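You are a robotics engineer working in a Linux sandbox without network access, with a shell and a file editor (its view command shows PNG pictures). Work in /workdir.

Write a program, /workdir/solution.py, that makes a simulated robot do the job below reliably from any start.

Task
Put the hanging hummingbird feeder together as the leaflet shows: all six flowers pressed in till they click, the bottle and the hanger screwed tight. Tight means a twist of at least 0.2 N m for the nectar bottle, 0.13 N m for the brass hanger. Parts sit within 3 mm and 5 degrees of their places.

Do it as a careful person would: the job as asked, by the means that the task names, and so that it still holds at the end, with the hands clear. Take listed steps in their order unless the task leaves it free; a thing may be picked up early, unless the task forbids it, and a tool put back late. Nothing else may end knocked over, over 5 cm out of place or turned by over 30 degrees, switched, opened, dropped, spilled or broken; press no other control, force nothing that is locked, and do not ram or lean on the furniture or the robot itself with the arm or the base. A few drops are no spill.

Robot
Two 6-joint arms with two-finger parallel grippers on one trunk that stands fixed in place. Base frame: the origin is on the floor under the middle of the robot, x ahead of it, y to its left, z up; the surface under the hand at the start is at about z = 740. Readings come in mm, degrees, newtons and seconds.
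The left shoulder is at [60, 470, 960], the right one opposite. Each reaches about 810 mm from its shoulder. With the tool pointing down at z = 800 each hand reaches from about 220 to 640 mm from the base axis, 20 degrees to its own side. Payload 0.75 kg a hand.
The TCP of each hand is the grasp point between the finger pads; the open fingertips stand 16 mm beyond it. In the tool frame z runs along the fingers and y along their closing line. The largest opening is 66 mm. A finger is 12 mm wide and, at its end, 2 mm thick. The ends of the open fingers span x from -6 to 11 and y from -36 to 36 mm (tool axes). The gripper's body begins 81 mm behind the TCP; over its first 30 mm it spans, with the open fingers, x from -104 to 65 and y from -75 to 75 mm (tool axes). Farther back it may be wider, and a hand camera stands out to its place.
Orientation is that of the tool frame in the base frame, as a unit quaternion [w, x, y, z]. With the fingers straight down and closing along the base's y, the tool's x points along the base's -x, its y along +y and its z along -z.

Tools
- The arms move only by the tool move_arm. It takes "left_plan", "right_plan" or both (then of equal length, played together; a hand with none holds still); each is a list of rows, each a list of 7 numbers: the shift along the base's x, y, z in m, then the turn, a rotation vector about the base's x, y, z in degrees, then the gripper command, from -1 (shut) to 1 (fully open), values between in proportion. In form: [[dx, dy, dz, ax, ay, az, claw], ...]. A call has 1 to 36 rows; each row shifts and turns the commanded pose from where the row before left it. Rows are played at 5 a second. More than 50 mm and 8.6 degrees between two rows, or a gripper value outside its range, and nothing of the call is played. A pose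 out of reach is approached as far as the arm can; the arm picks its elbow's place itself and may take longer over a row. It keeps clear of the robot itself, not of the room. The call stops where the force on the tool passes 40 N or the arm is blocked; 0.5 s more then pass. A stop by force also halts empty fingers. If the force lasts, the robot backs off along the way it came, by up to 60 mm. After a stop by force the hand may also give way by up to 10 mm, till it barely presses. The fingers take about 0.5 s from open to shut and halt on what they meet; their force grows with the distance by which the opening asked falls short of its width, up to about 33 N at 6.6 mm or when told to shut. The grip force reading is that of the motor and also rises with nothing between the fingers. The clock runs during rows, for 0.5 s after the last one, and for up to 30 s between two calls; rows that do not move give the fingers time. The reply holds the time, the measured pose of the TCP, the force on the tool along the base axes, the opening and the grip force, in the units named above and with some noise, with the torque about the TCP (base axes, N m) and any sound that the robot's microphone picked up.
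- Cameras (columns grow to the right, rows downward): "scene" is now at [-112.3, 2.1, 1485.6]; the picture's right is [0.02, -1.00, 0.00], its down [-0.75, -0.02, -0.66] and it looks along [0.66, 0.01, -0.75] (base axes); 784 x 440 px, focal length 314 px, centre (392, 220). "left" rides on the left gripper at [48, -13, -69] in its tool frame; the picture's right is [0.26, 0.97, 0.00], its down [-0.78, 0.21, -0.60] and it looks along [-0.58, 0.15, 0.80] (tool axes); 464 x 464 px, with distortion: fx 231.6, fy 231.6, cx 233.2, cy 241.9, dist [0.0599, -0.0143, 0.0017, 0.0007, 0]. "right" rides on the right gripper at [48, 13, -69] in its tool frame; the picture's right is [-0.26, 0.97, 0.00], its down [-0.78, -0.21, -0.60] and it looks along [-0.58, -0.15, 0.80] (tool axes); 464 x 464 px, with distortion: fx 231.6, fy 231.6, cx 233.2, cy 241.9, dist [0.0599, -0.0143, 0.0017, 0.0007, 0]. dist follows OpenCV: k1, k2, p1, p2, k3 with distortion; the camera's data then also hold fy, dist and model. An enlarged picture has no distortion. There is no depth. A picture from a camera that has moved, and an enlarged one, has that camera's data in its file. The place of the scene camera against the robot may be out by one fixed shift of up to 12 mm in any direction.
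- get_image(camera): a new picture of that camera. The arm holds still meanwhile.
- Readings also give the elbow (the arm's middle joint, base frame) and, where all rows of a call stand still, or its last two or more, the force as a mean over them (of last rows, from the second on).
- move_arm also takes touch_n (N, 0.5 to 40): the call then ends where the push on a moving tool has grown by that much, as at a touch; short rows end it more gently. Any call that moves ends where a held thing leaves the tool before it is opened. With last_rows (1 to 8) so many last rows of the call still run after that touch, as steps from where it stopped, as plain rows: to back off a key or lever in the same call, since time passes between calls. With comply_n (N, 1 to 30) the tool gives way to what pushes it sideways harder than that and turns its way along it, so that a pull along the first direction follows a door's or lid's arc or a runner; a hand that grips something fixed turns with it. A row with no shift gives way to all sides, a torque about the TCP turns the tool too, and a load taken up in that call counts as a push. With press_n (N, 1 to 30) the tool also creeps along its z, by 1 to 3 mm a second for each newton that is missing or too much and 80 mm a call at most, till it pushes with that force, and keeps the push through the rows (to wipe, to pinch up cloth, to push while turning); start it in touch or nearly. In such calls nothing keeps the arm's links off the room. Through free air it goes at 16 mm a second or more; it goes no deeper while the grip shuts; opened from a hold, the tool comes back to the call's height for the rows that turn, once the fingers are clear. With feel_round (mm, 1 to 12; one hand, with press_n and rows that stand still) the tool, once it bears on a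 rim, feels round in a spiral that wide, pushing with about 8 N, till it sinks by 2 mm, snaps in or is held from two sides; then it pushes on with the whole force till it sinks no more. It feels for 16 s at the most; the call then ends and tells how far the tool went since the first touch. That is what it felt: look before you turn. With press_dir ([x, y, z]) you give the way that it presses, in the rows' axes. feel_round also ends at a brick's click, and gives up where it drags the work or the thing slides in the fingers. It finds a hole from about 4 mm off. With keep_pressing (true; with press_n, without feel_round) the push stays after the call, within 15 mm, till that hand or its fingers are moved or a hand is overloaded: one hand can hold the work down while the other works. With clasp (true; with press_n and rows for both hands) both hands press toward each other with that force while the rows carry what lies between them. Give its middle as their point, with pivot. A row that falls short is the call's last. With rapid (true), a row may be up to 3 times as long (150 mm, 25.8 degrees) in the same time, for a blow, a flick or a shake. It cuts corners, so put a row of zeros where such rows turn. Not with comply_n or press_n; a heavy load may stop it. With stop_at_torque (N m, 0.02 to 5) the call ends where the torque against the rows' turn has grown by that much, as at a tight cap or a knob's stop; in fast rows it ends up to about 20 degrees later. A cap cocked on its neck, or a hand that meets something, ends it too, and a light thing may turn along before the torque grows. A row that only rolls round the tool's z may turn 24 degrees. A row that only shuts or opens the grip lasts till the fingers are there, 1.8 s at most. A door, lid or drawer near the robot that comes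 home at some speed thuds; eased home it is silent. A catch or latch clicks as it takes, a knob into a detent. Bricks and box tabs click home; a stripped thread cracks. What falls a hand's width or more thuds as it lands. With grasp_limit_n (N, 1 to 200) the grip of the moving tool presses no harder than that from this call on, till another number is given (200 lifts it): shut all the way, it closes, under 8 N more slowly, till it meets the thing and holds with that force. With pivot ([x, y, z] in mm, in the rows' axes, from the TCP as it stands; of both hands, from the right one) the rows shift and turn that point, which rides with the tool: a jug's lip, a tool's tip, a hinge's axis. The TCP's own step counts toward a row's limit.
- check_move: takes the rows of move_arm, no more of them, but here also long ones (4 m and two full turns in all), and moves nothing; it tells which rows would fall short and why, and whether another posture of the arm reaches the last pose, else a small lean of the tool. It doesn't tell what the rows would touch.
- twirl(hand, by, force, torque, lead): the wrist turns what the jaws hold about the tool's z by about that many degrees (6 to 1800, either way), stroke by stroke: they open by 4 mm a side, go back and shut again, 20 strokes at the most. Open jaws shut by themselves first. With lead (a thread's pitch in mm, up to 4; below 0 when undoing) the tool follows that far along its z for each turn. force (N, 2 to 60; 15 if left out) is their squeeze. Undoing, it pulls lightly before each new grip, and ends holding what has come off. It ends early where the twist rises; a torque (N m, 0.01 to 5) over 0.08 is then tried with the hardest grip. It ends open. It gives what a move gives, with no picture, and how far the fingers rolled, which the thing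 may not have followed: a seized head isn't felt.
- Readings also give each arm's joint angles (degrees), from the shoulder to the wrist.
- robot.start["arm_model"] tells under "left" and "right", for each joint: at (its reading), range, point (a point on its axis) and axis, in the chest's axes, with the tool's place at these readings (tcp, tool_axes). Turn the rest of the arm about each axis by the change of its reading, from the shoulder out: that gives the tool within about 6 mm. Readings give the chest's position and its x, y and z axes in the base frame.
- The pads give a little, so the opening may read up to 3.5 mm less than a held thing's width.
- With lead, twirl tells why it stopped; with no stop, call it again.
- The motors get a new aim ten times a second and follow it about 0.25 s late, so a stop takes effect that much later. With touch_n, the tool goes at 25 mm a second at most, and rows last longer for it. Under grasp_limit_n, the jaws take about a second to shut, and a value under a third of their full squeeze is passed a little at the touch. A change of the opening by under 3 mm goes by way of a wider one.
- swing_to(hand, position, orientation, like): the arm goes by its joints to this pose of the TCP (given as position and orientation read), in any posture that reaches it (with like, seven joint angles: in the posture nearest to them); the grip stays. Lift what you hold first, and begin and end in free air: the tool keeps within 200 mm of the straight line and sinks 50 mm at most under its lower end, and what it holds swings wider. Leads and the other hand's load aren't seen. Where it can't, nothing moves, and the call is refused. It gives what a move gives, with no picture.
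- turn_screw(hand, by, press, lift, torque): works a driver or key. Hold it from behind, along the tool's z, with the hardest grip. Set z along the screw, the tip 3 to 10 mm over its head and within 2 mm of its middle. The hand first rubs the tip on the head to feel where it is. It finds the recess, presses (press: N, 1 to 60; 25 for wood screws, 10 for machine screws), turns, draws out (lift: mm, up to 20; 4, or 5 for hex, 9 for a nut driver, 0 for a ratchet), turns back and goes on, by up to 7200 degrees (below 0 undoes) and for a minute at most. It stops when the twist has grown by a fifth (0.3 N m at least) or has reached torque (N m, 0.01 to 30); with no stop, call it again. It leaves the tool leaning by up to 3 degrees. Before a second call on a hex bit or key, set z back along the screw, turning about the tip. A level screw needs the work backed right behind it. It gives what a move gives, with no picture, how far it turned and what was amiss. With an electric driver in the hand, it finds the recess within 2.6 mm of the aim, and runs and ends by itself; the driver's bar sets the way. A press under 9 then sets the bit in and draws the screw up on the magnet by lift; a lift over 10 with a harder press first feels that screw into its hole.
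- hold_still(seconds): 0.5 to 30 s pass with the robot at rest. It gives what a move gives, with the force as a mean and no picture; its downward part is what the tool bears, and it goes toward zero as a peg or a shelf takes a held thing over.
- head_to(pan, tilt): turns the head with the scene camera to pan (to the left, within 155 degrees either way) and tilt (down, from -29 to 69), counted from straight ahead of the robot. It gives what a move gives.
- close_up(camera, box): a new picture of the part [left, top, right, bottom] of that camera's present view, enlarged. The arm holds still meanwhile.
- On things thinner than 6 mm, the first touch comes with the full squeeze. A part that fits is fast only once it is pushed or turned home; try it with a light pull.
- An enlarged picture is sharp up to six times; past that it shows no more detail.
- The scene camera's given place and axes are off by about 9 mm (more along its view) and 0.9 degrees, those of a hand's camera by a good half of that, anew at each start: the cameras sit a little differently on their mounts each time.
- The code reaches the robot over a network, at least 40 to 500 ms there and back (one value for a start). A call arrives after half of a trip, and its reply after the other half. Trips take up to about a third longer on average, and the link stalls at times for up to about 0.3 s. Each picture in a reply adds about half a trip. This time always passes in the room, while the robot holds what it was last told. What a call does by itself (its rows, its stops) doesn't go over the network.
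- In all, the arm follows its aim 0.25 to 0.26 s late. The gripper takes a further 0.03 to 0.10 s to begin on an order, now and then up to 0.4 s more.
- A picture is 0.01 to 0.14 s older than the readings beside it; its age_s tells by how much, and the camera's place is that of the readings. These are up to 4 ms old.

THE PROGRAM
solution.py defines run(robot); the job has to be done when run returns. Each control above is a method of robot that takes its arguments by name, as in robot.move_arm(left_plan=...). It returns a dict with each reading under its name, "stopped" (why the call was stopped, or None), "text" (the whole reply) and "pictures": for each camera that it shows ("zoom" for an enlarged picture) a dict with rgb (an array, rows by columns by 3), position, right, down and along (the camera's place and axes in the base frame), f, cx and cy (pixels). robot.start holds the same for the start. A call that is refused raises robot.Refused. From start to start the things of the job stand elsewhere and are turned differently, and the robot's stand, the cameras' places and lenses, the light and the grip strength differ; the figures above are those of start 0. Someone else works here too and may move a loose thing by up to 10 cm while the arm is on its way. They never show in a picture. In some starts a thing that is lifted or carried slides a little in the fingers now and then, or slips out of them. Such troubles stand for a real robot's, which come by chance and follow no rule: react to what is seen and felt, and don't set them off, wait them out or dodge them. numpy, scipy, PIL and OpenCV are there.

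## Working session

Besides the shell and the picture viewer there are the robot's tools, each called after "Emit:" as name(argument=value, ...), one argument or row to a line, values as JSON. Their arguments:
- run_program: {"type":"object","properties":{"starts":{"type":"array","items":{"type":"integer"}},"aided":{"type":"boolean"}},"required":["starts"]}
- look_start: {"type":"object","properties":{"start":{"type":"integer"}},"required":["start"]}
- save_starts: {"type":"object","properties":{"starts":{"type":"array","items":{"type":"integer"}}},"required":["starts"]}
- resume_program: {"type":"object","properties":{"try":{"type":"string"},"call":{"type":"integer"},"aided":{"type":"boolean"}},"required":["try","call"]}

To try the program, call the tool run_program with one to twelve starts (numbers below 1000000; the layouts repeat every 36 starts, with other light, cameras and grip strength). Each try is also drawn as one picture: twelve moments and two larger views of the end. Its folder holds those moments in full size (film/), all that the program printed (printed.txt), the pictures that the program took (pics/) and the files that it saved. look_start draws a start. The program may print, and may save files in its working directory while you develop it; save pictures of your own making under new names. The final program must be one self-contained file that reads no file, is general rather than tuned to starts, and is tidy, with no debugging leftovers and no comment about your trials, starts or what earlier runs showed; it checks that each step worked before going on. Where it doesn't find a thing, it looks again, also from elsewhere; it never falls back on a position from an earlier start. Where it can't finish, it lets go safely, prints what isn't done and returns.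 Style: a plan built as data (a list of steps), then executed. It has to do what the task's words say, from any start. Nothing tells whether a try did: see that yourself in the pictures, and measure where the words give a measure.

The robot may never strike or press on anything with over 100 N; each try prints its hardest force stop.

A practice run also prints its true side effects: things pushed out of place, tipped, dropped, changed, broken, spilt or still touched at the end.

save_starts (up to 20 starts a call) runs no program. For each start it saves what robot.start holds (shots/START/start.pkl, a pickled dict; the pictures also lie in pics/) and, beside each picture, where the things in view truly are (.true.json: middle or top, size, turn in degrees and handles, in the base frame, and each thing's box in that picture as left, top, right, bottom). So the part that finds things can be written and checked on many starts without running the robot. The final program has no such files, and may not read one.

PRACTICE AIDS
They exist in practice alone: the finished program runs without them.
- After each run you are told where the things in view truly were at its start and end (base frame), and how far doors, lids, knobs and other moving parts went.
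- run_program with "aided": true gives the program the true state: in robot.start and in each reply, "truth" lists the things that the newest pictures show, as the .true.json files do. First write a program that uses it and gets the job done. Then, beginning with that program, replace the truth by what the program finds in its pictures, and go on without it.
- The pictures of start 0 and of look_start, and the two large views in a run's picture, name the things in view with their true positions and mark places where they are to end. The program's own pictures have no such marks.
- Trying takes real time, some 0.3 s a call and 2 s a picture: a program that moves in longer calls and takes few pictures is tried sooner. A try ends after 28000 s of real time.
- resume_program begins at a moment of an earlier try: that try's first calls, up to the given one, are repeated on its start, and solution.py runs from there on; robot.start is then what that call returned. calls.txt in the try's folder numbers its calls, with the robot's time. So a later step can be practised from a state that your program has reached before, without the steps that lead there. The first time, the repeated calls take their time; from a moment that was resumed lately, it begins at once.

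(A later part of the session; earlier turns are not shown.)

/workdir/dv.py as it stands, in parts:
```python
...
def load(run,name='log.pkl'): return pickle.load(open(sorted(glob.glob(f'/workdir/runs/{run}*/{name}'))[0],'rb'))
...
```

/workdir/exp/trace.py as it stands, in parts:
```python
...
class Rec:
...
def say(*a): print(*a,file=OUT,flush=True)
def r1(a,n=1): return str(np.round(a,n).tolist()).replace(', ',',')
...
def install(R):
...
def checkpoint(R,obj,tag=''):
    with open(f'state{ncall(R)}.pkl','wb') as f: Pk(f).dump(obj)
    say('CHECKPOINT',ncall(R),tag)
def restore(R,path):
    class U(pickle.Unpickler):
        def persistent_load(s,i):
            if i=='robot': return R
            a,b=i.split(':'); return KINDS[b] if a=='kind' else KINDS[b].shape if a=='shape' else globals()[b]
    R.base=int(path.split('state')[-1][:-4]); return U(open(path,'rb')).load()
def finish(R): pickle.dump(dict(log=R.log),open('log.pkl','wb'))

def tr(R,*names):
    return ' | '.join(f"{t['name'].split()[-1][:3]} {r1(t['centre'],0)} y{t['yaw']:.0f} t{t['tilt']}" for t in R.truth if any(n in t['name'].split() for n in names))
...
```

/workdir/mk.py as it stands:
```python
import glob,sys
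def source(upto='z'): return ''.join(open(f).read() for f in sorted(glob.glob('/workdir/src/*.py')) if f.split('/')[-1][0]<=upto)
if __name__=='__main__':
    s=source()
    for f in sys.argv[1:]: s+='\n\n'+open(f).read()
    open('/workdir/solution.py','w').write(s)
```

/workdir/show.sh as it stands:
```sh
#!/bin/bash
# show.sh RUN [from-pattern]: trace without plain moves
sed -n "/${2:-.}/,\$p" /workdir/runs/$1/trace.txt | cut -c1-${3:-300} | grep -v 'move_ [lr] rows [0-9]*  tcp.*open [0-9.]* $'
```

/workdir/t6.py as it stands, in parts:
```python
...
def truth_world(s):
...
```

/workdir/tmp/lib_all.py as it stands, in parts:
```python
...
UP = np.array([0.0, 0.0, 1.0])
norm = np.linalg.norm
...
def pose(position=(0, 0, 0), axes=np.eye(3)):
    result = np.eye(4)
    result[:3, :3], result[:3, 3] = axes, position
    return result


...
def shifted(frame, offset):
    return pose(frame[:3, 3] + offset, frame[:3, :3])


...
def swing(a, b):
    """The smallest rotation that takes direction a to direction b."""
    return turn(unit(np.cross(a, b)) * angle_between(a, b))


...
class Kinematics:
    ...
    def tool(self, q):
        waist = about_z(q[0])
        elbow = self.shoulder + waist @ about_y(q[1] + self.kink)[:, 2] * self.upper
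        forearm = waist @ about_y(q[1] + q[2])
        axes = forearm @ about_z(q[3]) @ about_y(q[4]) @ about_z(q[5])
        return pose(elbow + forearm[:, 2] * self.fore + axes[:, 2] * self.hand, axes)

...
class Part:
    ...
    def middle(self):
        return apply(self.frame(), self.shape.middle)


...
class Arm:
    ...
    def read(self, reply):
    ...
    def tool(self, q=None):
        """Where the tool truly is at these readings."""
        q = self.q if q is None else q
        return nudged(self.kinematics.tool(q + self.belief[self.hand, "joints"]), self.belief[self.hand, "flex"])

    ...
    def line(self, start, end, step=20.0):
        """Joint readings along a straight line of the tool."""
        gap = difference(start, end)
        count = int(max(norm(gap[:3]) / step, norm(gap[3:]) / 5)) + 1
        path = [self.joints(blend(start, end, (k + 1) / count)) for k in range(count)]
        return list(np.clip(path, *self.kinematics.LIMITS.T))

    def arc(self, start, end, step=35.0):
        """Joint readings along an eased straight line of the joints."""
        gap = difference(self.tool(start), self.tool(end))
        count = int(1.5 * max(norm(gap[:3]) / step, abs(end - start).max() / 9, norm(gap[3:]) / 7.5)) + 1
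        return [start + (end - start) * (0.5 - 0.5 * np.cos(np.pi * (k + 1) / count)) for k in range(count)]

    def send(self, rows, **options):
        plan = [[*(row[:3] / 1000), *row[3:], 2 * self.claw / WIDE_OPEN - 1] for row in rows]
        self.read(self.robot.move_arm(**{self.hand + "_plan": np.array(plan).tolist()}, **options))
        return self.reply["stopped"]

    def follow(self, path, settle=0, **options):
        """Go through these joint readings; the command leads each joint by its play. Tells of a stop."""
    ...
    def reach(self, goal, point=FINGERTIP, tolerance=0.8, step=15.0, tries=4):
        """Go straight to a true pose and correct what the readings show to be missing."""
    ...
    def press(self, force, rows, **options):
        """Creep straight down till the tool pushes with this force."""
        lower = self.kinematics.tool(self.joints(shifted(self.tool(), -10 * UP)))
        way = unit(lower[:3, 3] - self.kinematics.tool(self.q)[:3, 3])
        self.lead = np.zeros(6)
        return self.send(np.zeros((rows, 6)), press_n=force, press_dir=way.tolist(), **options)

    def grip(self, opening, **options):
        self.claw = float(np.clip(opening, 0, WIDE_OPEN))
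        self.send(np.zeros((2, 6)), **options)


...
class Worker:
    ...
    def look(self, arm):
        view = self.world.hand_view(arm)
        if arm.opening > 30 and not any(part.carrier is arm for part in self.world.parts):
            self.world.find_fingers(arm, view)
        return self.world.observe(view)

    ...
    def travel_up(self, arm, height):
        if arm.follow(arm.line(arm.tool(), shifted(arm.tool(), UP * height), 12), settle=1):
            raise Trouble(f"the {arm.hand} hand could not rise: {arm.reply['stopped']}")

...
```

```bash
cd /workdir && (python3 t6.py 0 1 2 3 4 5 6 7 8 9 > tmp/a.txt & python3 t6.py 10 11 12 13 14 15 16 17 18 19 > tmp/b.txt; wait); cat tmp/a.txt tmp/b.txt; python3 -c "
from t6 import *
W=truth_world(0); k=W.arms['left'].kinematics; print(k.upper,k.fore,k.hand,k.kink,k.shoulder)
import pickle; r=pickle.load(open('shots/0/start.pkl','rb')); print(r['arm_model']['left']['range'])
for s in range(20):
    W=truth_world(s); print(s,[(p.name[:3],p.middle()[:2].round().astype(int).tolist(),int(d)) for p in W.parts for d in [min(norm(p.middle()[:2]-a.kinematics.shoulder[:2]) for a in W.arms.values())] if d>660])
"
```

```text
0 [573. 163.] -> [385. 650. 740.] left [] bas:l12(12) rin:l0(3) cov:l0(18) moa:R-34(75)>441/0 flo:l0(1) flo:R0(20)>489/0 flo:L42(53)>367/0 flo:R0(19)>489/0 flo:l24(27) flo:R0(22)>489/0 bot:R0(33)>462/0 han:NONE0 10s
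1 [554. 301.] -> [554. 301. 740.] left [] bas:l0(1) rin:l0(3) cov:l0(11) moa:R0(33)>505/0 flo:l-24(40) flo:l0(1) flo:l0(2) flo:R34(54)>483/0 flo:R0(17)>505/0 flo:R0(19)>505/0 bot:L49(57)>394/0 han:L-24(59)>427/0 9s
2 [492. 288.] -> [492. 288. 740.] left [] bas:l0(1) rin:l0(3) cov:l0(8) moa:l24(35) flo:l0(1) flo:l0(1) flo:R0(22)>489/0 flo:R0(21)>489/0 flo:NONE0 flo:R0(31)>489/0 bot:l0(8) han:L-24(52)>328/0 11s
3 [429. 295.] -> [429. 295. 740.] left [] bas:l0(0) rin:l0(3) cov:l0(8) moa:l34(45) flo:R0(26)>495/0 flo:l0(1) flo:l-24(18) flo:l0(2) flo:l0(1) flo:l0(7) bot:L24(39)>500/0 han:NONE1 11s
4 [432. 295.] -> [432. 295. 740.] left [] bas:l0(1) rin:l0(3) cov:l0(8) moa:l0(3) flo:R34(51)>402/0 flo:R42(109)>392/0 flo:R34(50)>402/0 flo:R34(49)>393/0 flo:l0(4) flo:l0(9) bot:L24(37)>392/0 han:L24(45)>392/0 16s
5 [418. 384.] -> [418. 384. 740.] left [] bas:l0(1) rin:l0(3) cov:l0(8) moa:l0(1) flo:R0(25)>489/0 flo:l0(9) flo:R0(23)>489/0 flo:l0(1) flo:l0(4) flo:l0(8) bot:l0(5) han:L34(64)>498/0 10s
6 [335. 188.] -> [335. 188. 740.] left [] bas:l0(1) rin:l0(3) cov:l0(10) moa:R34(88)>545/0 flo:NONE0 flo:R0(34)>451/0 flo:R0(34)>451/0 flo:R34(63)>528/0 flo:R12(41)>451/0 flo:R-34(102)>529/0 bot:l0(4) han:L42(71)>479/0 9s
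7 [403. 221.] -> [403. 221. 740.] left [] bas:l0(1) rin:l0(3) cov:l0(14) moa:l24(28) flo:R0(34)>506/0 flo:l0(6) flo:l0(1) flo:R0(32)>506/0 flo:R-23(49)>420/0 flo:l0(3) bot:L34(41)>494/0 han:R42(88)>420/0 10s
8 [432. 111.] -> [432. 111. 740.] left [] bas:l0(0) rin:l0(3) cov:R0(262)>726/0 moa:r-34(39) flo:R24(37)>427/0 flo:R0(30)>511/0 flo:l0(1) flo:R0(31)>511/0 flo:R0(32)>511/0 flo:R0(28)>511/0 bot:R24(48)>431/0 han:L12(42)>394/0 11s
9 [338. 168.] -> [433. 158. 740.] left [] bas:l0(1) rin:l0(3) cov:R0(504)>908/0 moa:l0(2) flo:l12(14) flo:l24(22) flo:R34(61)>431/0 flo:R0(39)>543/0 flo:R12(40)>534/0 flo:l0(1) bot:R12(68)>560/0 han:l0(33) 10s
10 [285. 280.] -> [285. 280. 740.] left [] bas:l0(1) rin:l0(4) cov:l0(10) moa:l0(8) flo:l24(27) flo:NONE0 flo:l0(2) flo:l12(13) flo:l0(2) flo:l0(1) bot:l0(5) han:R0(47)>513/0 10s
11 [321. 236.] -> [321. 236. 740.] left [] bas:l0(1) rin:l0(3) cov:l0(8) moa:l0(11) flo:R0(40)>540/0 flo:R0(52)>540/0 flo:l24(25) flo:l12(9) flo:l-12(23) flo:R0(40)>540/0 bot:R34(57)>501/0 han:L-62(86)>493/24 11s
12 [397. 337.] -> [397. 337. 740.] left [] bas:l0(1) rin:l0(3) cov:l0(8) moa:l12(22) flo:l24(25) flo:l24(25) flo:L47(34)>469/0 flo:l24(30) flo:R12(35)>484/0 flo:l0(1) bot:L-56(41)>505/0 han:R0(40)>484/0 10s
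13 [404. 212.] -> [404. 212. 740.] left [] bas:l0(1) rin:l0(3) cov:l0(15) moa:l12(24) flo:R0(28)>473/0 flo:R24(38)>433/0 flo:R0(28)>473/0 flo:R24(51)>433/0 flo:R24(30)>433/0 flo:R0(28)>473/0 bot:R12(33)>437/0 han:R0(41)>462/0 12s
14 [621. 143.] -> [445. 158. 740.] left [] bas:l24(24) rin:l0(3) cov:l12(37) moa:R12(48)>516/0 flo:R0(24)>516/0 flo:R-24(43)>489/0 flo:l24(26) flo:R0(32)>516/0 flo:R0(25)>516/0 flo:l12(10) bot:l0(5) han:R-34(78)>473/0 9s
15 [436. 331.] -> [436. 331. 740.] left [] bas:l0(1) rin:l0(3) cov:l0(8) moa:l12(25) flo:l24(26) flo:l24(23) flo:l24(21) flo:l0(1) flo:l0(6) flo:l-24(17) bot:l0(8) han:l0(23) 10s
16 [540. 202.] -> [457. 182. 740.] left [] bas:l0(3) rin:l0(3) cov:l12(37) moa:R0(33)>473/0 flo:R0(23)>500/0 flo:R0(22)>500/0 flo:R12(35)>473/0 flo:l0(4) flo:l0(1) flo:l0(1) bot:R42(55)>375/0 han:R12(51)>473/0 10s
17 [591. 186.] -> [457. 194. 740.] left [] bas:l12(13) rin:l0(3) cov:R0(142)>633/0 moa:l0(18) flo:R-34(61)>489/0 flo:R0(21)>489/0 flo:R0(20)>489/0 flo:R24(44)>489/0 flo:R12(25)>489/0 flo:NONE0 bot:l0(5) han:R0(32)>489/0 10s
18 [509. 345.] -> [509. 345. 740.] left [] bas:l0(1) rin:l0(3) cov:l0(8) moa:l24(36) flo:l0(3) flo:l0(1) flo:l24(27) flo:L42(93)>444/0 flo:l-12(9) flo:l0(9) bot:l0(5) han:L-24(59)>308/0 13s
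19 [338. 319.] -> [338. 319. 740.] left [] bas:l0(0) rin:l0(3) cov:l0(8) moa:R42(89)>501/0 flo:l0(1) flo:l24(33) flo:l24(27) flo:l0(3) flo:l0(8) flo:l24(18) bot:l0(5) han:L34(68)>487/0 11s
305.8598535277227 300.0548783139511 199.71932805815266 11.222882096984726 [ 59.9 470.1 959.9]
[[-175.0, 175.0], [-104.0, 70.0], [0.0, 0.0], [2.0, 178.0], [-175.0, 175.0], [-105.0, 126.0], [-175.0, 175.0]]
0 [('moa', [673, -162], 686), ('han', [675, -80], 728)]
1 [('flo', [605, -85], 667), ('bot', [627, 1], 735)]
2 [('flo', [636, 123], 672)]
3 [('moa', [590, 33], 686)]
4 []
5 [('han', [546, 10], 669)]
6 [('moa', [624, -116], 665), ('flo', [589, 24], 691), ('flo', [545, -11], 667)]
7 [('bot', [575, 31], 676), ('han', [608, -41], 695)]
8 []
9 [('flo', [580, -18], 689)]
10 []
11 [('bot', [587, -61], 667)]
12 []
13 []
14 [('han', [623, -88], 680)]
15 []
16 [('bot', [623, -40], 708)]
17 [('flo', [606, -55], 685), ('flo', [621, -121], 660), ('flo', [554, 20], 668)]
18 [('flo', [586, 15], 695)]
19 []
```

```bash
cd /workdir && ./show.sh 019_start5 . 260 | head -42 | grep -v '^  look\|^       ' ; ./show.sh 019_start5 'CHECKPOINT 172' 330; tail -8 runs/019_start5/calls.txt | cut -c1-200
```

```text
q6 -59.9 T [0.0, -0.04, -0.03] [[-3.11, 0.56, -0.19]] bas [428.0,396.0,764.0] y-106 t0 | bot [428.0,396.0,858.0] y88 t0
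    #102 move_ l rows 6 {'press_n': 14} tcp [427.3,393.0,903.7] F [-8.0,1.0,9.0] open 56.7 
q6 -60.1 T [-0.12, -0.23, -0.02] [[-8.77, 1.82, 15.69]] bas [428.0,396.0,764.0] y-106 t0 | bot [428.0,396.0,858.0] y88 t0
q6 -56.9 T [0.45, 0.21, 0.64] [[-4.69, 1.67, 7.27]] bas [429.0,397.0,764.0] y-109 t0 | bot [429.0,397.0,858.0] y86 t0
q6 -51.3 T [0.52, 0.11, 0.71] [[-4.03, 1.47, 8.11]] bas [430.0,397.0,764.0] y-114 t0 | bot [430.0,397.0,858.0] y80 t0
q6 -45.0 T [0.61, 0.18, 0.69] [[-5.5, 2.01, 7.68]] bas [430.0,396.0,764.0] y-121 t0 | bot [430.0,396.0,858.0] y74 t0
q6 -38.9 T [0.55, 0.17, 0.66] [[-3.51, 1.44, 8.12]] bas [430.0,396.0,764.0] y-126 t0 | bot [430.0,396.0,858.0] y68 t0
q6 -32.6 T [0.48, 0.11, 0.59] [[-3.54, 1.18, 8.34]] bas [431.0,395.0,764.0] y-132 t0 | bot [431.0,395.0,858.0] y62 t0
q6 -27.1 T [0.52, 0.11, 0.75] [[-3.5, 1.76, 8.18]] bas [431.0,395.0,764.0] y-138 t0 | bot [431.0,395.0,858.0] y57 t0
q6 -20.7 T [0.52, 0.03, 0.66] [[-3.69, 2.13, 7.37]] bas [431.0,395.0,764.0] y-144 t0 | bot [431.0,395.0,858.0] y51 t0
q6 -14.6 T [0.69, -0.03, 0.67] [[-4.43, 2.35, 7.45]] bas [431.0,396.0,764.0] y-149 t0 | bot [431.0,396.0,858.0] y45 t0
q6 -8.3 T [0.77, -0.19, 0.59] [[-3.6, 1.85, 8.13]] bas [431.0,396.0,764.0] y-155 t0 | bot [431.0,396.0,858.0] y39 t0
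q6 -2.0 T [0.64, -0.28, 0.55] [[-5.14, 3.31, 6.13]] bas [431.0,397.0,764.0] y-161 t0 | bot [431.0,397.0,858.0] y33 t0
q6 3.3 T [0.74, -0.02, 0.68] [[-3.38, 3.54, 8.22]] bas [431.0,397.0,764.0] y-166 t0 | bot [431.0,397.0,858.0] y28 t0
q6 10.3 T [0.54, -0.32, 0.43] [[-4.93, 4.71, 5.94]] bas [430.0,398.0,764.0] y-173 t0 | bot [430.0,398.0,858.0] y21 t0
    #115 move_ l rows 5 {'press_n': 1} tcp [429.2,399.9,901.5] F [-3.0,6.0,1.0] open 56.5 
q6 12.1 T [0.07, 0.02, 0.03] [[-2.27, 2.36, 1.17]] bas [430.0,398.0,764.0] y-173 t0 | bot [430.0,398.0,858.0] y21 t0
q6 12.3 T [0.0, -0.12, 0.04] [] bas [430.0,398.0,764.0] y-173 t0 | bot [430.0,398.0,858.0] y21 t0
CHECKPOINT 118 
fetch moat  @118 cpu 2
pick moat left spin 315 slant 0 cost 1 @118 cpu 3
hover moat bottle    @128 cpu 4
rel [0.2,0.6,43.6,0.2,0.1,0.4] | [1.8,-0.7,-0.6] tilt 0.3/3
CHECKPOINT 134 moat
    #135 move_ l rows 12 {'press_n': 3} tcp [431.6,396.5,955.1] F [3.0,-1.0,2.0] open 50.8 
rel [1.3,-0.0,29.6,0.2,0.2,0.4] | [2.1,-0.6,-0.6] tilt 0.2/3
CHECKPOINT 172 hanger
    #173 move_ l rows 12 {'press_n': 3} tcp [432.2,396.9,949.9] F [1.0,0.0,14.0] open 25.0 
rel [0.7,-0.6,2.8,-0.6,-0.9,-0.3] | [0.9,-0.9,0.3] tilt 1.1/0
bot [430.0,398.0,858.0] y22 t0 | han [430.0,398.0,952.0] y-132 t0
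    #174 move_ l rows 36 {'press_n': 5, 'feel_round': 3} tcp [432.8,397.0,949.6] F [-9.0,2.0,6.0] open 24.8 went: [0.6, 0.1, -0.2]
rel [1.1,-0.9,2.6,-0.2,-0.4,-0.6] | [0.6,-1.7,0.0] tilt 0.5/0
bot [430.0,399.0,858.0] y22 t0 | han [431.0,399.0,952.0] y-130 t0
CHECKPOINT 174 
    #175 twirl l rows 0 {'by': 360, 'lead': 2, 'force': 15} tcp [432.5,397.1,947.7] F [1.0,-1.0,1.0] open 39.5 fingers rolled: 360.0 strokes: 4
q6 0.4 T [0.01, 0.06, -0.02] [[1.02, -0.1, -0.56]] bas [437.0,397.0,764.0] y172 t0 | bot [437.0,397.0,858.0] y6 t0 | han [437.0,397.0,951.0] y-120 t0
    #176 twirl l rows 0 {'by': 360, 'lead': 2, 'force': 15} tcp [435.1,397.7,944.2] F [1.0,-1.0,-0.0] open 38.4 fingers rolled: 360.0 strokes: 4
q6 -0.8 T [0.02, 0.05, 0.04] [[0.81, 0.08, -0.8]] bas [431.0,401.0,764.0] y161 t0 | bot [431.0,401.0,858.0] y-5 t0 | han [431.0,401.0,949.0] y-118 t0
    #177 twirl l rows 0 {'by': 360, 'lead': 2, 'force': 15} tcp [433.3,398.8,939.7] F [2.0,1.0,0.0] open 65.9 fingers rolled: 360.0 strokes: 4
q6 -2.6 T [-0.09, 0.01, 0.0] [[1.12, 0.03, 0.08]] bas [429.0,401.0,764.0] y72 t0 | bot [429.0,401.0,858.0] y-94 t0 | han [429.0,401.0,948.0] y-117 t0
    #178 twirl l rows 0 {'by': 360, 'lead': 2, 'force': 15} tcp [432.2,400.7,935.9] F [-2.0,0.0,-3.0] open 39.3 stopped: the force on the tool changed by as much as was asked fingers rolled: 330.0 strokes: 3
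q6 -32.1 T [0.0, -0.13, -0.01] [] bas [431.0,401.0,764.0] y108 t0 | bot [431.0,401.0,858.0] y-58 t0 | han [431.0,401.0,947.0] y-28 t0
171 383.8 s move_arm
172 383.9 s get_image
173 388.1 s move_arm
174 404.9 s move_arm
175 433.1 s twirl
176 462.0 s twirl
177 508.4 s twirl
178 550.1 s twirl
```

```bash
cd /workdir && cat > exp/x8.py <<'EOF'
def extra(R): return ' '.join(l for l in R.log[-1][2]['text'].split('\n') if not l.startswith(('left_','right_','left j','right j','chest','head','time','truth','stops so'))).replace('; the commanded pose is now the measured one','').replace('the left tool went since the first touch','went').replace(' (left hand)','')[:300]
def roll(a,deg,n,**o):
    ax=a.kinematics.tool(a.q)[:3,2]; return a.send([np.r_[0,0,0,ax*deg/n]]*n+[np.zeros(6)]*o.pop('still',0),**o)
def run(robot):
    R=Rec(robot); install(R); w=restore(R,'/workdir/runs/019_start5/state174.pkl'); a=w.arms[0]; a.read(robot.start); a.claw=0
    def st(*n):
        say('q6',r1(a.q[5]),'z',r1(a.tool()[2,3]),'T',a.reply['left_ft_torque'],'F',r1(a.force,0),tr(R,*n))
    try:
        N=('hanger','bottle','basin'); st(*N)
        for k in range(5):
            a.grip(36); roll(a,-150-a.q[5],14,still=1); a.grip(0); st(*N)
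            s=roll(a,300,15,press_n=3,stop_at_torque=0.2); st(*N)
            if s: break
        checkpoint(R,w)
        for f in (3,8,15,25):
            a.grip(36); roll(a,-100-a.q[5],14,still=1); a.grip(0)
            a.press(f,6)
            for k in range(3): roll(a,12,4,press_n=f); st(*N)
    except Exception: say(traceback.format_exc())
    finish(R)
EOF
python3 mk.py exp/trace.py exp/x8.py
```

```text
(no output)
```

Emit:
resume_program(
  try="019_start5",
  call=174,
  aided=true,
)

```text
start 5: the program ran to its end; ended at 527 s after 48 calls; force stops 0; side effects: feeder moat is still touched; feeder hanger is still touched; picture: runs/020_start5/film.png
truly, at the start (base frame, mm): feeder basin middle [418.0, 384.0, 764.0], turned 7.0 degrees; perch ring middle [402.0, 635.0, 763.0], turned -89.0 degrees; feeder cover middle [362.0, 96.0, 758.0], turned -90.0 degrees; ant moat middle [353.0, 219.0, 753.0], turned 162.0 degrees; feeder flower middle [460.0, -114.0, 749.0], turned -167.0 degrees; feeder flower middle [455.0, 125.0, 758.0], turned 41.0 degrees; feeder flower middle [418.0, -98.0, 749.0], turned 130.0 degrees; feeder flower middle [482.0, 218.0, 749.0], turned 176.0 degrees; feeder flower middle [540.0, 215.0, 749.0], turned 145.0 degrees; feeder flower middle [245.0, -56.0, 749.0], turned -101.0 degrees; nectar bottle middle [268.0, 360.0, 821.0], turned -165.0 degrees; brass hanger middle [546.0, 10.0, 770.0], turned -118.0 degrees; right feeder parts board middle [418.0, 46.0, 752.0], turned -90.0 degrees; left feeder parts board middle [402.0, 635.0, 749.0], turned -89.0 degrees
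truly, at the end (base frame, mm): feeder basin middle [436.0, 397.0, 764.0], turned -162.0 degrees; perch ring middle [436.0, 398.0, 757.0], turned 71.0 degrees; feeder cover middle [437.0, 397.0, 781.0], turned 128.0 degrees; ant moat middle [436.0, 396.0, 913.0], turned 71.0 degrees; feeder flower middle [460.0, -114.0, 749.0], turned -167.0 degrees; feeder flower middle [455.0, 125.0, 758.0], turned 41.0 degrees; feeder flower middle [418.0, -98.0, 749.0], turned 130.0 degrees; feeder flower middle [482.0, 218.0, 749.0], turned 176.0 degrees; feeder flower middle [540.0, 215.0, 749.0], turned 145.0 degrees; feeder flower middle [245.0, -56.0, 749.0], turned -101.0 degrees; nectar bottle middle [436.0, 396.0, 858.0], turned 36.0 degrees; brass hanger middle [436.0, 396.0, 947.0], turned -126.0 degrees; left feeder parts board middle [402.0, 635.0, 749.0], turned -89.0 degrees; feeder leaflet middle [790.0, 313.0, 873.0], turned -109.0 degrees; right feeder parts board middle [419.0, 46.0, 752.0], turned -90.0 degrees
```

```bash
cd /workdir && grep -v 'rows \(2\|15\|6\)  tcp' runs/020_start5/trace.txt | cut -c1-260 | sed 's/ t0//g; s/\.0//g'
```

```text
q6 2.4 z 949.6 T [-08, 04, 0] F [-9,3,6] 
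q6 -151 z 945.6 T [-01, -0.12, 0] F [-5,-0,-0] bas [430,399,764] y-172 | bot [430,399,858] y22 | han [430,399,952] y-130
    #178 move_ l rows 15 {'press_n': 3, 'stop_at_torque': 0.2} tcp [439.4,398,945.6] F [-0,2,12] open 24.1 
q6 147.5 z 945.6 T [-0.22, -06, 01] F [-0,2,12] bas [431,401,766] y-175 t1 | bot [433,399,860] y20 t1 | han [435,398,952] y-69 t2
q6 -149.7 z 941.3 T [02, -0.15, 02] F [-4,1,1] bas [431,401,764] y-175 | bot [431,401,858] y20 | han [431,401,951] y-9
    #182 move_ l rows 15 {'press_n': 3, 'stop_at_torque': 0.2} tcp [437.6,398.4,939.9] F [-0,2,8] open 23.9 
q6 149.2 z 939.9 T [-09, 04, -01] F [-0,2,8] bas [430,399,765] y-173 t1 | bot [431,399,859] y21 t1 | han [432,398,951] y53 t1
q6 -149.5 z 936.3 T [0.15, 0, 01] F [0,-2,2] bas [430,400,764] y-173 | bot [430,400,859] y22 | han [430,401,951] y142
    #186 move_ l rows 15 {'press_n': 3, 'stop_at_torque': 0.2} tcp [436.7,396.6,933.7] F [-4,-0,13] open 22.7 
q6 149 z 933.7 T [05, 04, 02] F [-4,-0,13] bas [428,395,764] y-169 | bot [428,395,858] y25 | han [429,395,949] y-156
q6 -149.2 z 930.4 T [-02, 07, -03] F [-2,-2,-0] bas [434,392,765] y-164 t1 | bot [435,392,859] y30 t1 | han [436,393,950] y-152 t1
    #190 move_ l rows 15 {'press_n': 3, 'stop_at_torque': 0.2} tcp [435.6,394.4,927.3] F [-3,-2,14] open 21 
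q6 149.5 z 927.3 T [0.15, 03, 04] F [-3,-2,14] bas [432,395,766] y-168 t2 | bot [435,395,860] y26 t2 | han [438,396,950] y-91 t2
q6 -148.9 z 928.8 T [-03, 0.16, -05] F [-1,0,15] bas [435,397,764] y-161 | bot [435,397,858] y33 | han [435,397,948] y-84
    #194 move_ l rows 15 {'press_n': 3, 'stop_at_torque': 0.2} tcp [435.9,396.9,925.3] F [-3,-1,8] open 21 
q6 150.1 z 925.3 T [0.13, -02, -01] F [-3,-1,8] bas [434,397,764] y-162 | bot [434,397,858] y33 | han [434,397,947] y-19
CHECKPOINT 194 
    #198 move_ l rows 6 {'press_n': 3} tcp [435.4,395.4,924.8] F [-3,-1,-2] open 20.8 
    #199 move_ l rows 4 {'press_n': 3} tcp [435.8,395.4,924.5] F [-2,0,13] open 20.8 
q6 -88.1 z 924.5 T [07, 0.11, 04] F [-2,0,13] bas [435,396,764] y-161 | bot [435,396,858] y34 | han [435,396,947] y-31
    #200 move_ l rows 4 {'press_n': 3} tcp [434.8,395.7,924.4] F [-2,0,-7] open 21 
q6 -76 z 924.4 T [-0.17, -0.42, 03] F [-2,0,-7] bas [434,396,764] y-161 | bot [434,396,858] y33 | han [434,396,947] y-44
    #201 move_ l rows 4 {'press_n': 3} tcp [435.2,396.2,924.1] F [-3,1,16] open 21 
q6 -64 z 924.1 T [08, 05, 04] F [-3,1,16] bas [434,397,764] y-161 | bot [434,397,858] y33 | han [434,397,947] y-56
    #205 move_ l rows 6 {'press_n': 8} tcp [435.4,397,923.7] F [-4,2,11] open 20.8 
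    #206 move_ l rows 4 {'press_n': 8} tcp [435.4,396.9,923.6] F [-1,1,8] open 20.8 
q6 -89.1 z 923.6 T [07, 0, 0] F [-1,1,8] bas [434,397,764] y-161 | bot [435,397,858] y33 | han [435,397,947] y-67
    #207 move_ l rows 4 {'press_n': 8} tcp [436,397.2,923.5] F [-2,1,15] open 20.8 
q6 -76.8 z 923.5 T [06, 07, 05] F [-2,1,15] bas [434,397,764] y-161 | bot [435,397,858] y33 | han [435,397,947] y-79
    #208 move_ l rows 4 {'press_n': 8} tcp [435.9,397.1,923.4] F [-1,1,5] open 20.8 
q6 -65.1 z 923.4 T [05, -0.12, 03] F [-1,1,5] bas [435,397,764] y-161 | bot [435,397,858] y33 | han [435,397,947] y-91
    #212 move_ l rows 6 {'press_n': 15} tcp [435.9,397.3,922.1] F [-6,2,18] open 20.6 
    #213 move_ l rows 4 {'press_n': 15} tcp [436.1,397.3,921.8] F [-3,1,18] open 20.6 
q6 -88.4 z 921.8 T [04, 03, 0] F [-3,1,18] bas [435,397,764] y-161 | bot [435,397,858] y33 | han [435,397,947] y-104
    #214 move_ l rows 4 {'press_n': 15} tcp [436.4,397.4,921.3] F [-6,2,16] open 20.4 
q6 -76.5 z 921.3 T [-04, -03, 03] F [-6,2,16] bas [435,397,764] y-161 | bot [435,397,858] y33 | han [435,397,947] y-116
    #215 move_ l rows 4 {'press_n': 15} tcp [436.6,397.2,921] F [-4,2,18] open 20.4 
q6 -64.9 z 921 T [01, 0.12, 0.12] F [-4,2,18] bas [435,397,764] y-161 | bot [435,397,858] y33 | han [435,397,947] y-127
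    #219 move_ l rows 6 {'press_n': 25} tcp [437,397.5,919.1] F [-5,2,26] open 19.7 
    #220 move_ l rows 4 {'press_n': 25} tcp [437.5,397.4,919] F [-8,3,29] open 19.9 
q6 -88.5 z 919 T [-06, -0.22, 03] F [-8,3,29] bas [436,396,764] y-161 | bot [436,396,858] y56 | han [436,396,947] y-104
    #221 move_ l rows 4 {'press_n': 25} tcp [438,397.3,918.9] F [-5,2,27] open 19.7 
q6 -76.7 z 918.9 T [-0.21, -0.29, 06] F [-5,2,27] bas [436,396,764] y-161 | bot [436,396,858] y43 | han [436,396,947] y-116
    #222 move_ l rows 4 {'press_n': 25} tcp [438.7,397.7,918.8] F [-6,3,30] open 19.9 
q6 -66.1 z 918.8 T [-0.18, -0.39, 0.35] F [-6,3,30] bas [436,397,764] y-162 | bot [436,396,858] y36 | han [436,396,947] y-126
```

```bash
cd /workdir && cat > exp/x9.py <<'EOF'
def extra(R): return ' '.join(l for l in R.log[-1][2]['text'].split('\n') if not l.startswith(('left_','right_','left j','right j','chest','head','time','truth','stops so'))).replace('; the commanded pose is now the measured one','').replace('the left tool went since the first touch','went').replace(' (left hand)','')[:300]
def roll(a,deg,n,**o):
    ax=a.kinematics.tool(a.q)[:3,2]; return a.send([np.r_[0,0,0,ax*deg/n]]*n+[np.zeros(6)]*o.pop('still',0),**o)
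def run(robot):
    R=Rec(robot); install(R); w=restore(R,'/workdir/runs/020_start5/state194.pkl'); R.base=215; a=w.arms[0]; a.read(robot.start); a.claw=0
    def st(*n):
        y={t['name'].split()[-1]:t['yaw'] for t in R.truth}
        say('q6',r1(a.q[5]),'z',r1(a.tool()[2,3]),'T',a.reply['left_ft_torque'][2],'F',r1(a.force,0),a.opening,'basin',y.get('basin'),'bot',(y.get('bottle',0)-y.get('basin',0))%360,'han',(y.get('hanger',0)-y.get('bottle',0))%360,a.reply.get('heard'),a.reply['stopped'])
    try:
        a.follow(a.line(a.tool(),shifted(a.tool(),UP*5),3)); a.grip(38); w.travel_up(a,40); a.grip(60); a.follow(a.arc(a.q,np.r_[a.q[:5],-140]),settle=1); w.look(a); st()
        a.reach(pose((435,397,946),swing(a.tool()[:3,2],-UP)@a.tool()[:3,:3]),np.zeros(3)); st()
        a.grip(0); st()
        roll(a,40,10,still=2); st(); roll(a,40,10,still=2); st()
        for f in (2,6,12,20,30):
            a.press(f,6)
            for k in range(2): roll(a,12,6,press_n=f); st()
    except Exception: say(traceback.format_exc())
    finish(R)
EOF
python3 mk.py exp/trace.py exp/x9.py
```

```text
(no output)
```

Emit:
resume_program(
  try="020_start5",
  call=215,
  aided=true,
)

```text
start 5: the program ran to its end; ended at 567 s after 26 calls; force stops 1, the hardest at 42 N; side effects: feeder hanger is still touched; feeder moat is still touched; picture: runs/021_start5/film.png
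truly, at the start (base frame, mm): feeder basin middle [418.0, 384.0, 764.0], turned 7.0 degrees; perch ring middle [402.0, 635.0, 763.0], turned -89.0 degrees; feeder cover middle [362.0, 96.0, 758.0], turned -90.0 degrees; ant moat middle [353.0, 219.0, 753.0], turned 162.0 degrees; feeder flower middle [460.0, -114.0, 749.0], turned -167.0 degrees; feeder flower middle [455.0, 125.0, 758.0], turned 41.0 degrees; feeder flower middle [418.0, -98.0, 749.0], turned 130.0 degrees; feeder flower middle [482.0, 218.0, 749.0], turned 176.0 degrees; feeder flower middle [540.0, 215.0, 749.0], turned 145.0 degrees; feeder flower middle [245.0, -56.0, 749.0], turned -101.0 degrees; nectar bottle middle [268.0, 360.0, 821.0], turned -165.0 degrees; brass hanger middle [546.0, 10.0, 770.0], turned -118.0 degrees; right feeder parts board middle [418.0, 46.0, 752.0], turned -90.0 degrees; left feeder parts board middle [402.0, 635.0, 749.0], turned -89.0 degrees
truly, at the end (base frame, mm): feeder basin middle [447.0, 404.0, 764.0], turned 133.0 degrees; perch ring middle [448.0, 404.0, 757.0], turned 5.0 degrees; feeder cover middle [447.0, 403.0, 781.0], turned 63.0 degrees; ant moat middle [447.0, 403.0, 913.0], turned 1.0 degrees; feeder flower middle [460.0, -114.0, 749.0], turned -167.0 degrees; feeder flower middle [455.0, 125.0, 758.0], turned 41.0 degrees; feeder flower middle [418.0, -98.0, 749.0], turned 130.0 degrees; feeder flower middle [482.0, 218.0, 749.0], turned 176.0 degrees; feeder flower middle [540.0, 215.0, 749.0], turned 145.0 degrees; feeder flower middle [245.0, -56.0, 749.0], turned -101.0 degrees; nectar bottle middle [447.0, 403.0, 858.0], turned -33.0 degrees; brass hanger middle [446.0, 403.0, 947.0], turned 146.0 degrees; left feeder parts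 board middle [402.0, 635.0, 749.0], turned -89.0 degrees; feeder leaflet middle [790.0, 313.0, 873.0], turned -109.0 degrees; right feeder parts board middle [419.0, 46.0, 752.0], turned -90.0 degrees
```

```bash
cd /workdir && grep -v '^    #' runs/021_start5/trace.txt | cut -c1-260 | sed 's/ t0//g; s/\.0\b//g'
```

```text
  look#221 l rin bot cov moa han*
       bot [-3.6,5,-25.3] tilt 0.1/3 | moa [-3.1,3.1,-23] tilt 0.4/3 | han [-1.7,-1,-17.5] tilt 7.4/3
q6 -141.5 z 952.2 T -0.01 F [-2,2,-9] 32.5 basin -87 bot 195 han 199 None None
q6 -137.8 z 945.8 T -0.02 F [5,-1,-8] 33 basin -87 bot 194 han 200 None None
q6 -138.2 z 947.4 T 0 F [1,-1,-2] 24.1 basin -87 bot 195 han 199 None None
q6 -96.2 z 948.1 T 0 F [0,-0,-9] 24.1 basin -126 bot 194 han 200 None None
q6 -55.1 z 950.8 T 0 F [-2,-0,-10] 24.1 basin -166 bot 194 han 200 None None
q6 -42.8 z 947.2 T 0.14 F [-4,-1,6] 24.4 basin -171 bot 195 han 193 None None
q6 -31 z 946.9 T 0.13 F [-2,1,7] 24.6 basin 180 bot 194 han 192 None None
q6 -18.4 z 946 T 0.15 F [-1,5,6] 25 basin 170 bot 194 han 191 None None
q6 -6.4 z 944.6 T 0.21 F [-4,3,12] 24.8 basin 159 bot 194 han 190 None None
q6 5 z 943 T 0.29 F [-3,4,20] 25 basin 152 bot 195 han 186 None None
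q6 16.5 z 942.8 T 0.4 F [0,2,8] 25.2 basin 152 bot 195 han 179 None None
q6 30.4 z 934.8 T 0.08 F [-4,2,19] 25.2 basin 152 bot 194 han 179 None None
q6 41.8 z 931.2 T 0.14 F [-4,3,21] 22.5 basin 152 bot 194 han 179 None None
q6 54.5 z 924.1 T 0.05 F [-4,8,29] 20.4 basin 143 bot 194 han 179 None None
q6 66 z 922.9 T 0.15 F [5,7,28] 20.2 basin 133 bot 194 han 179 None None
```

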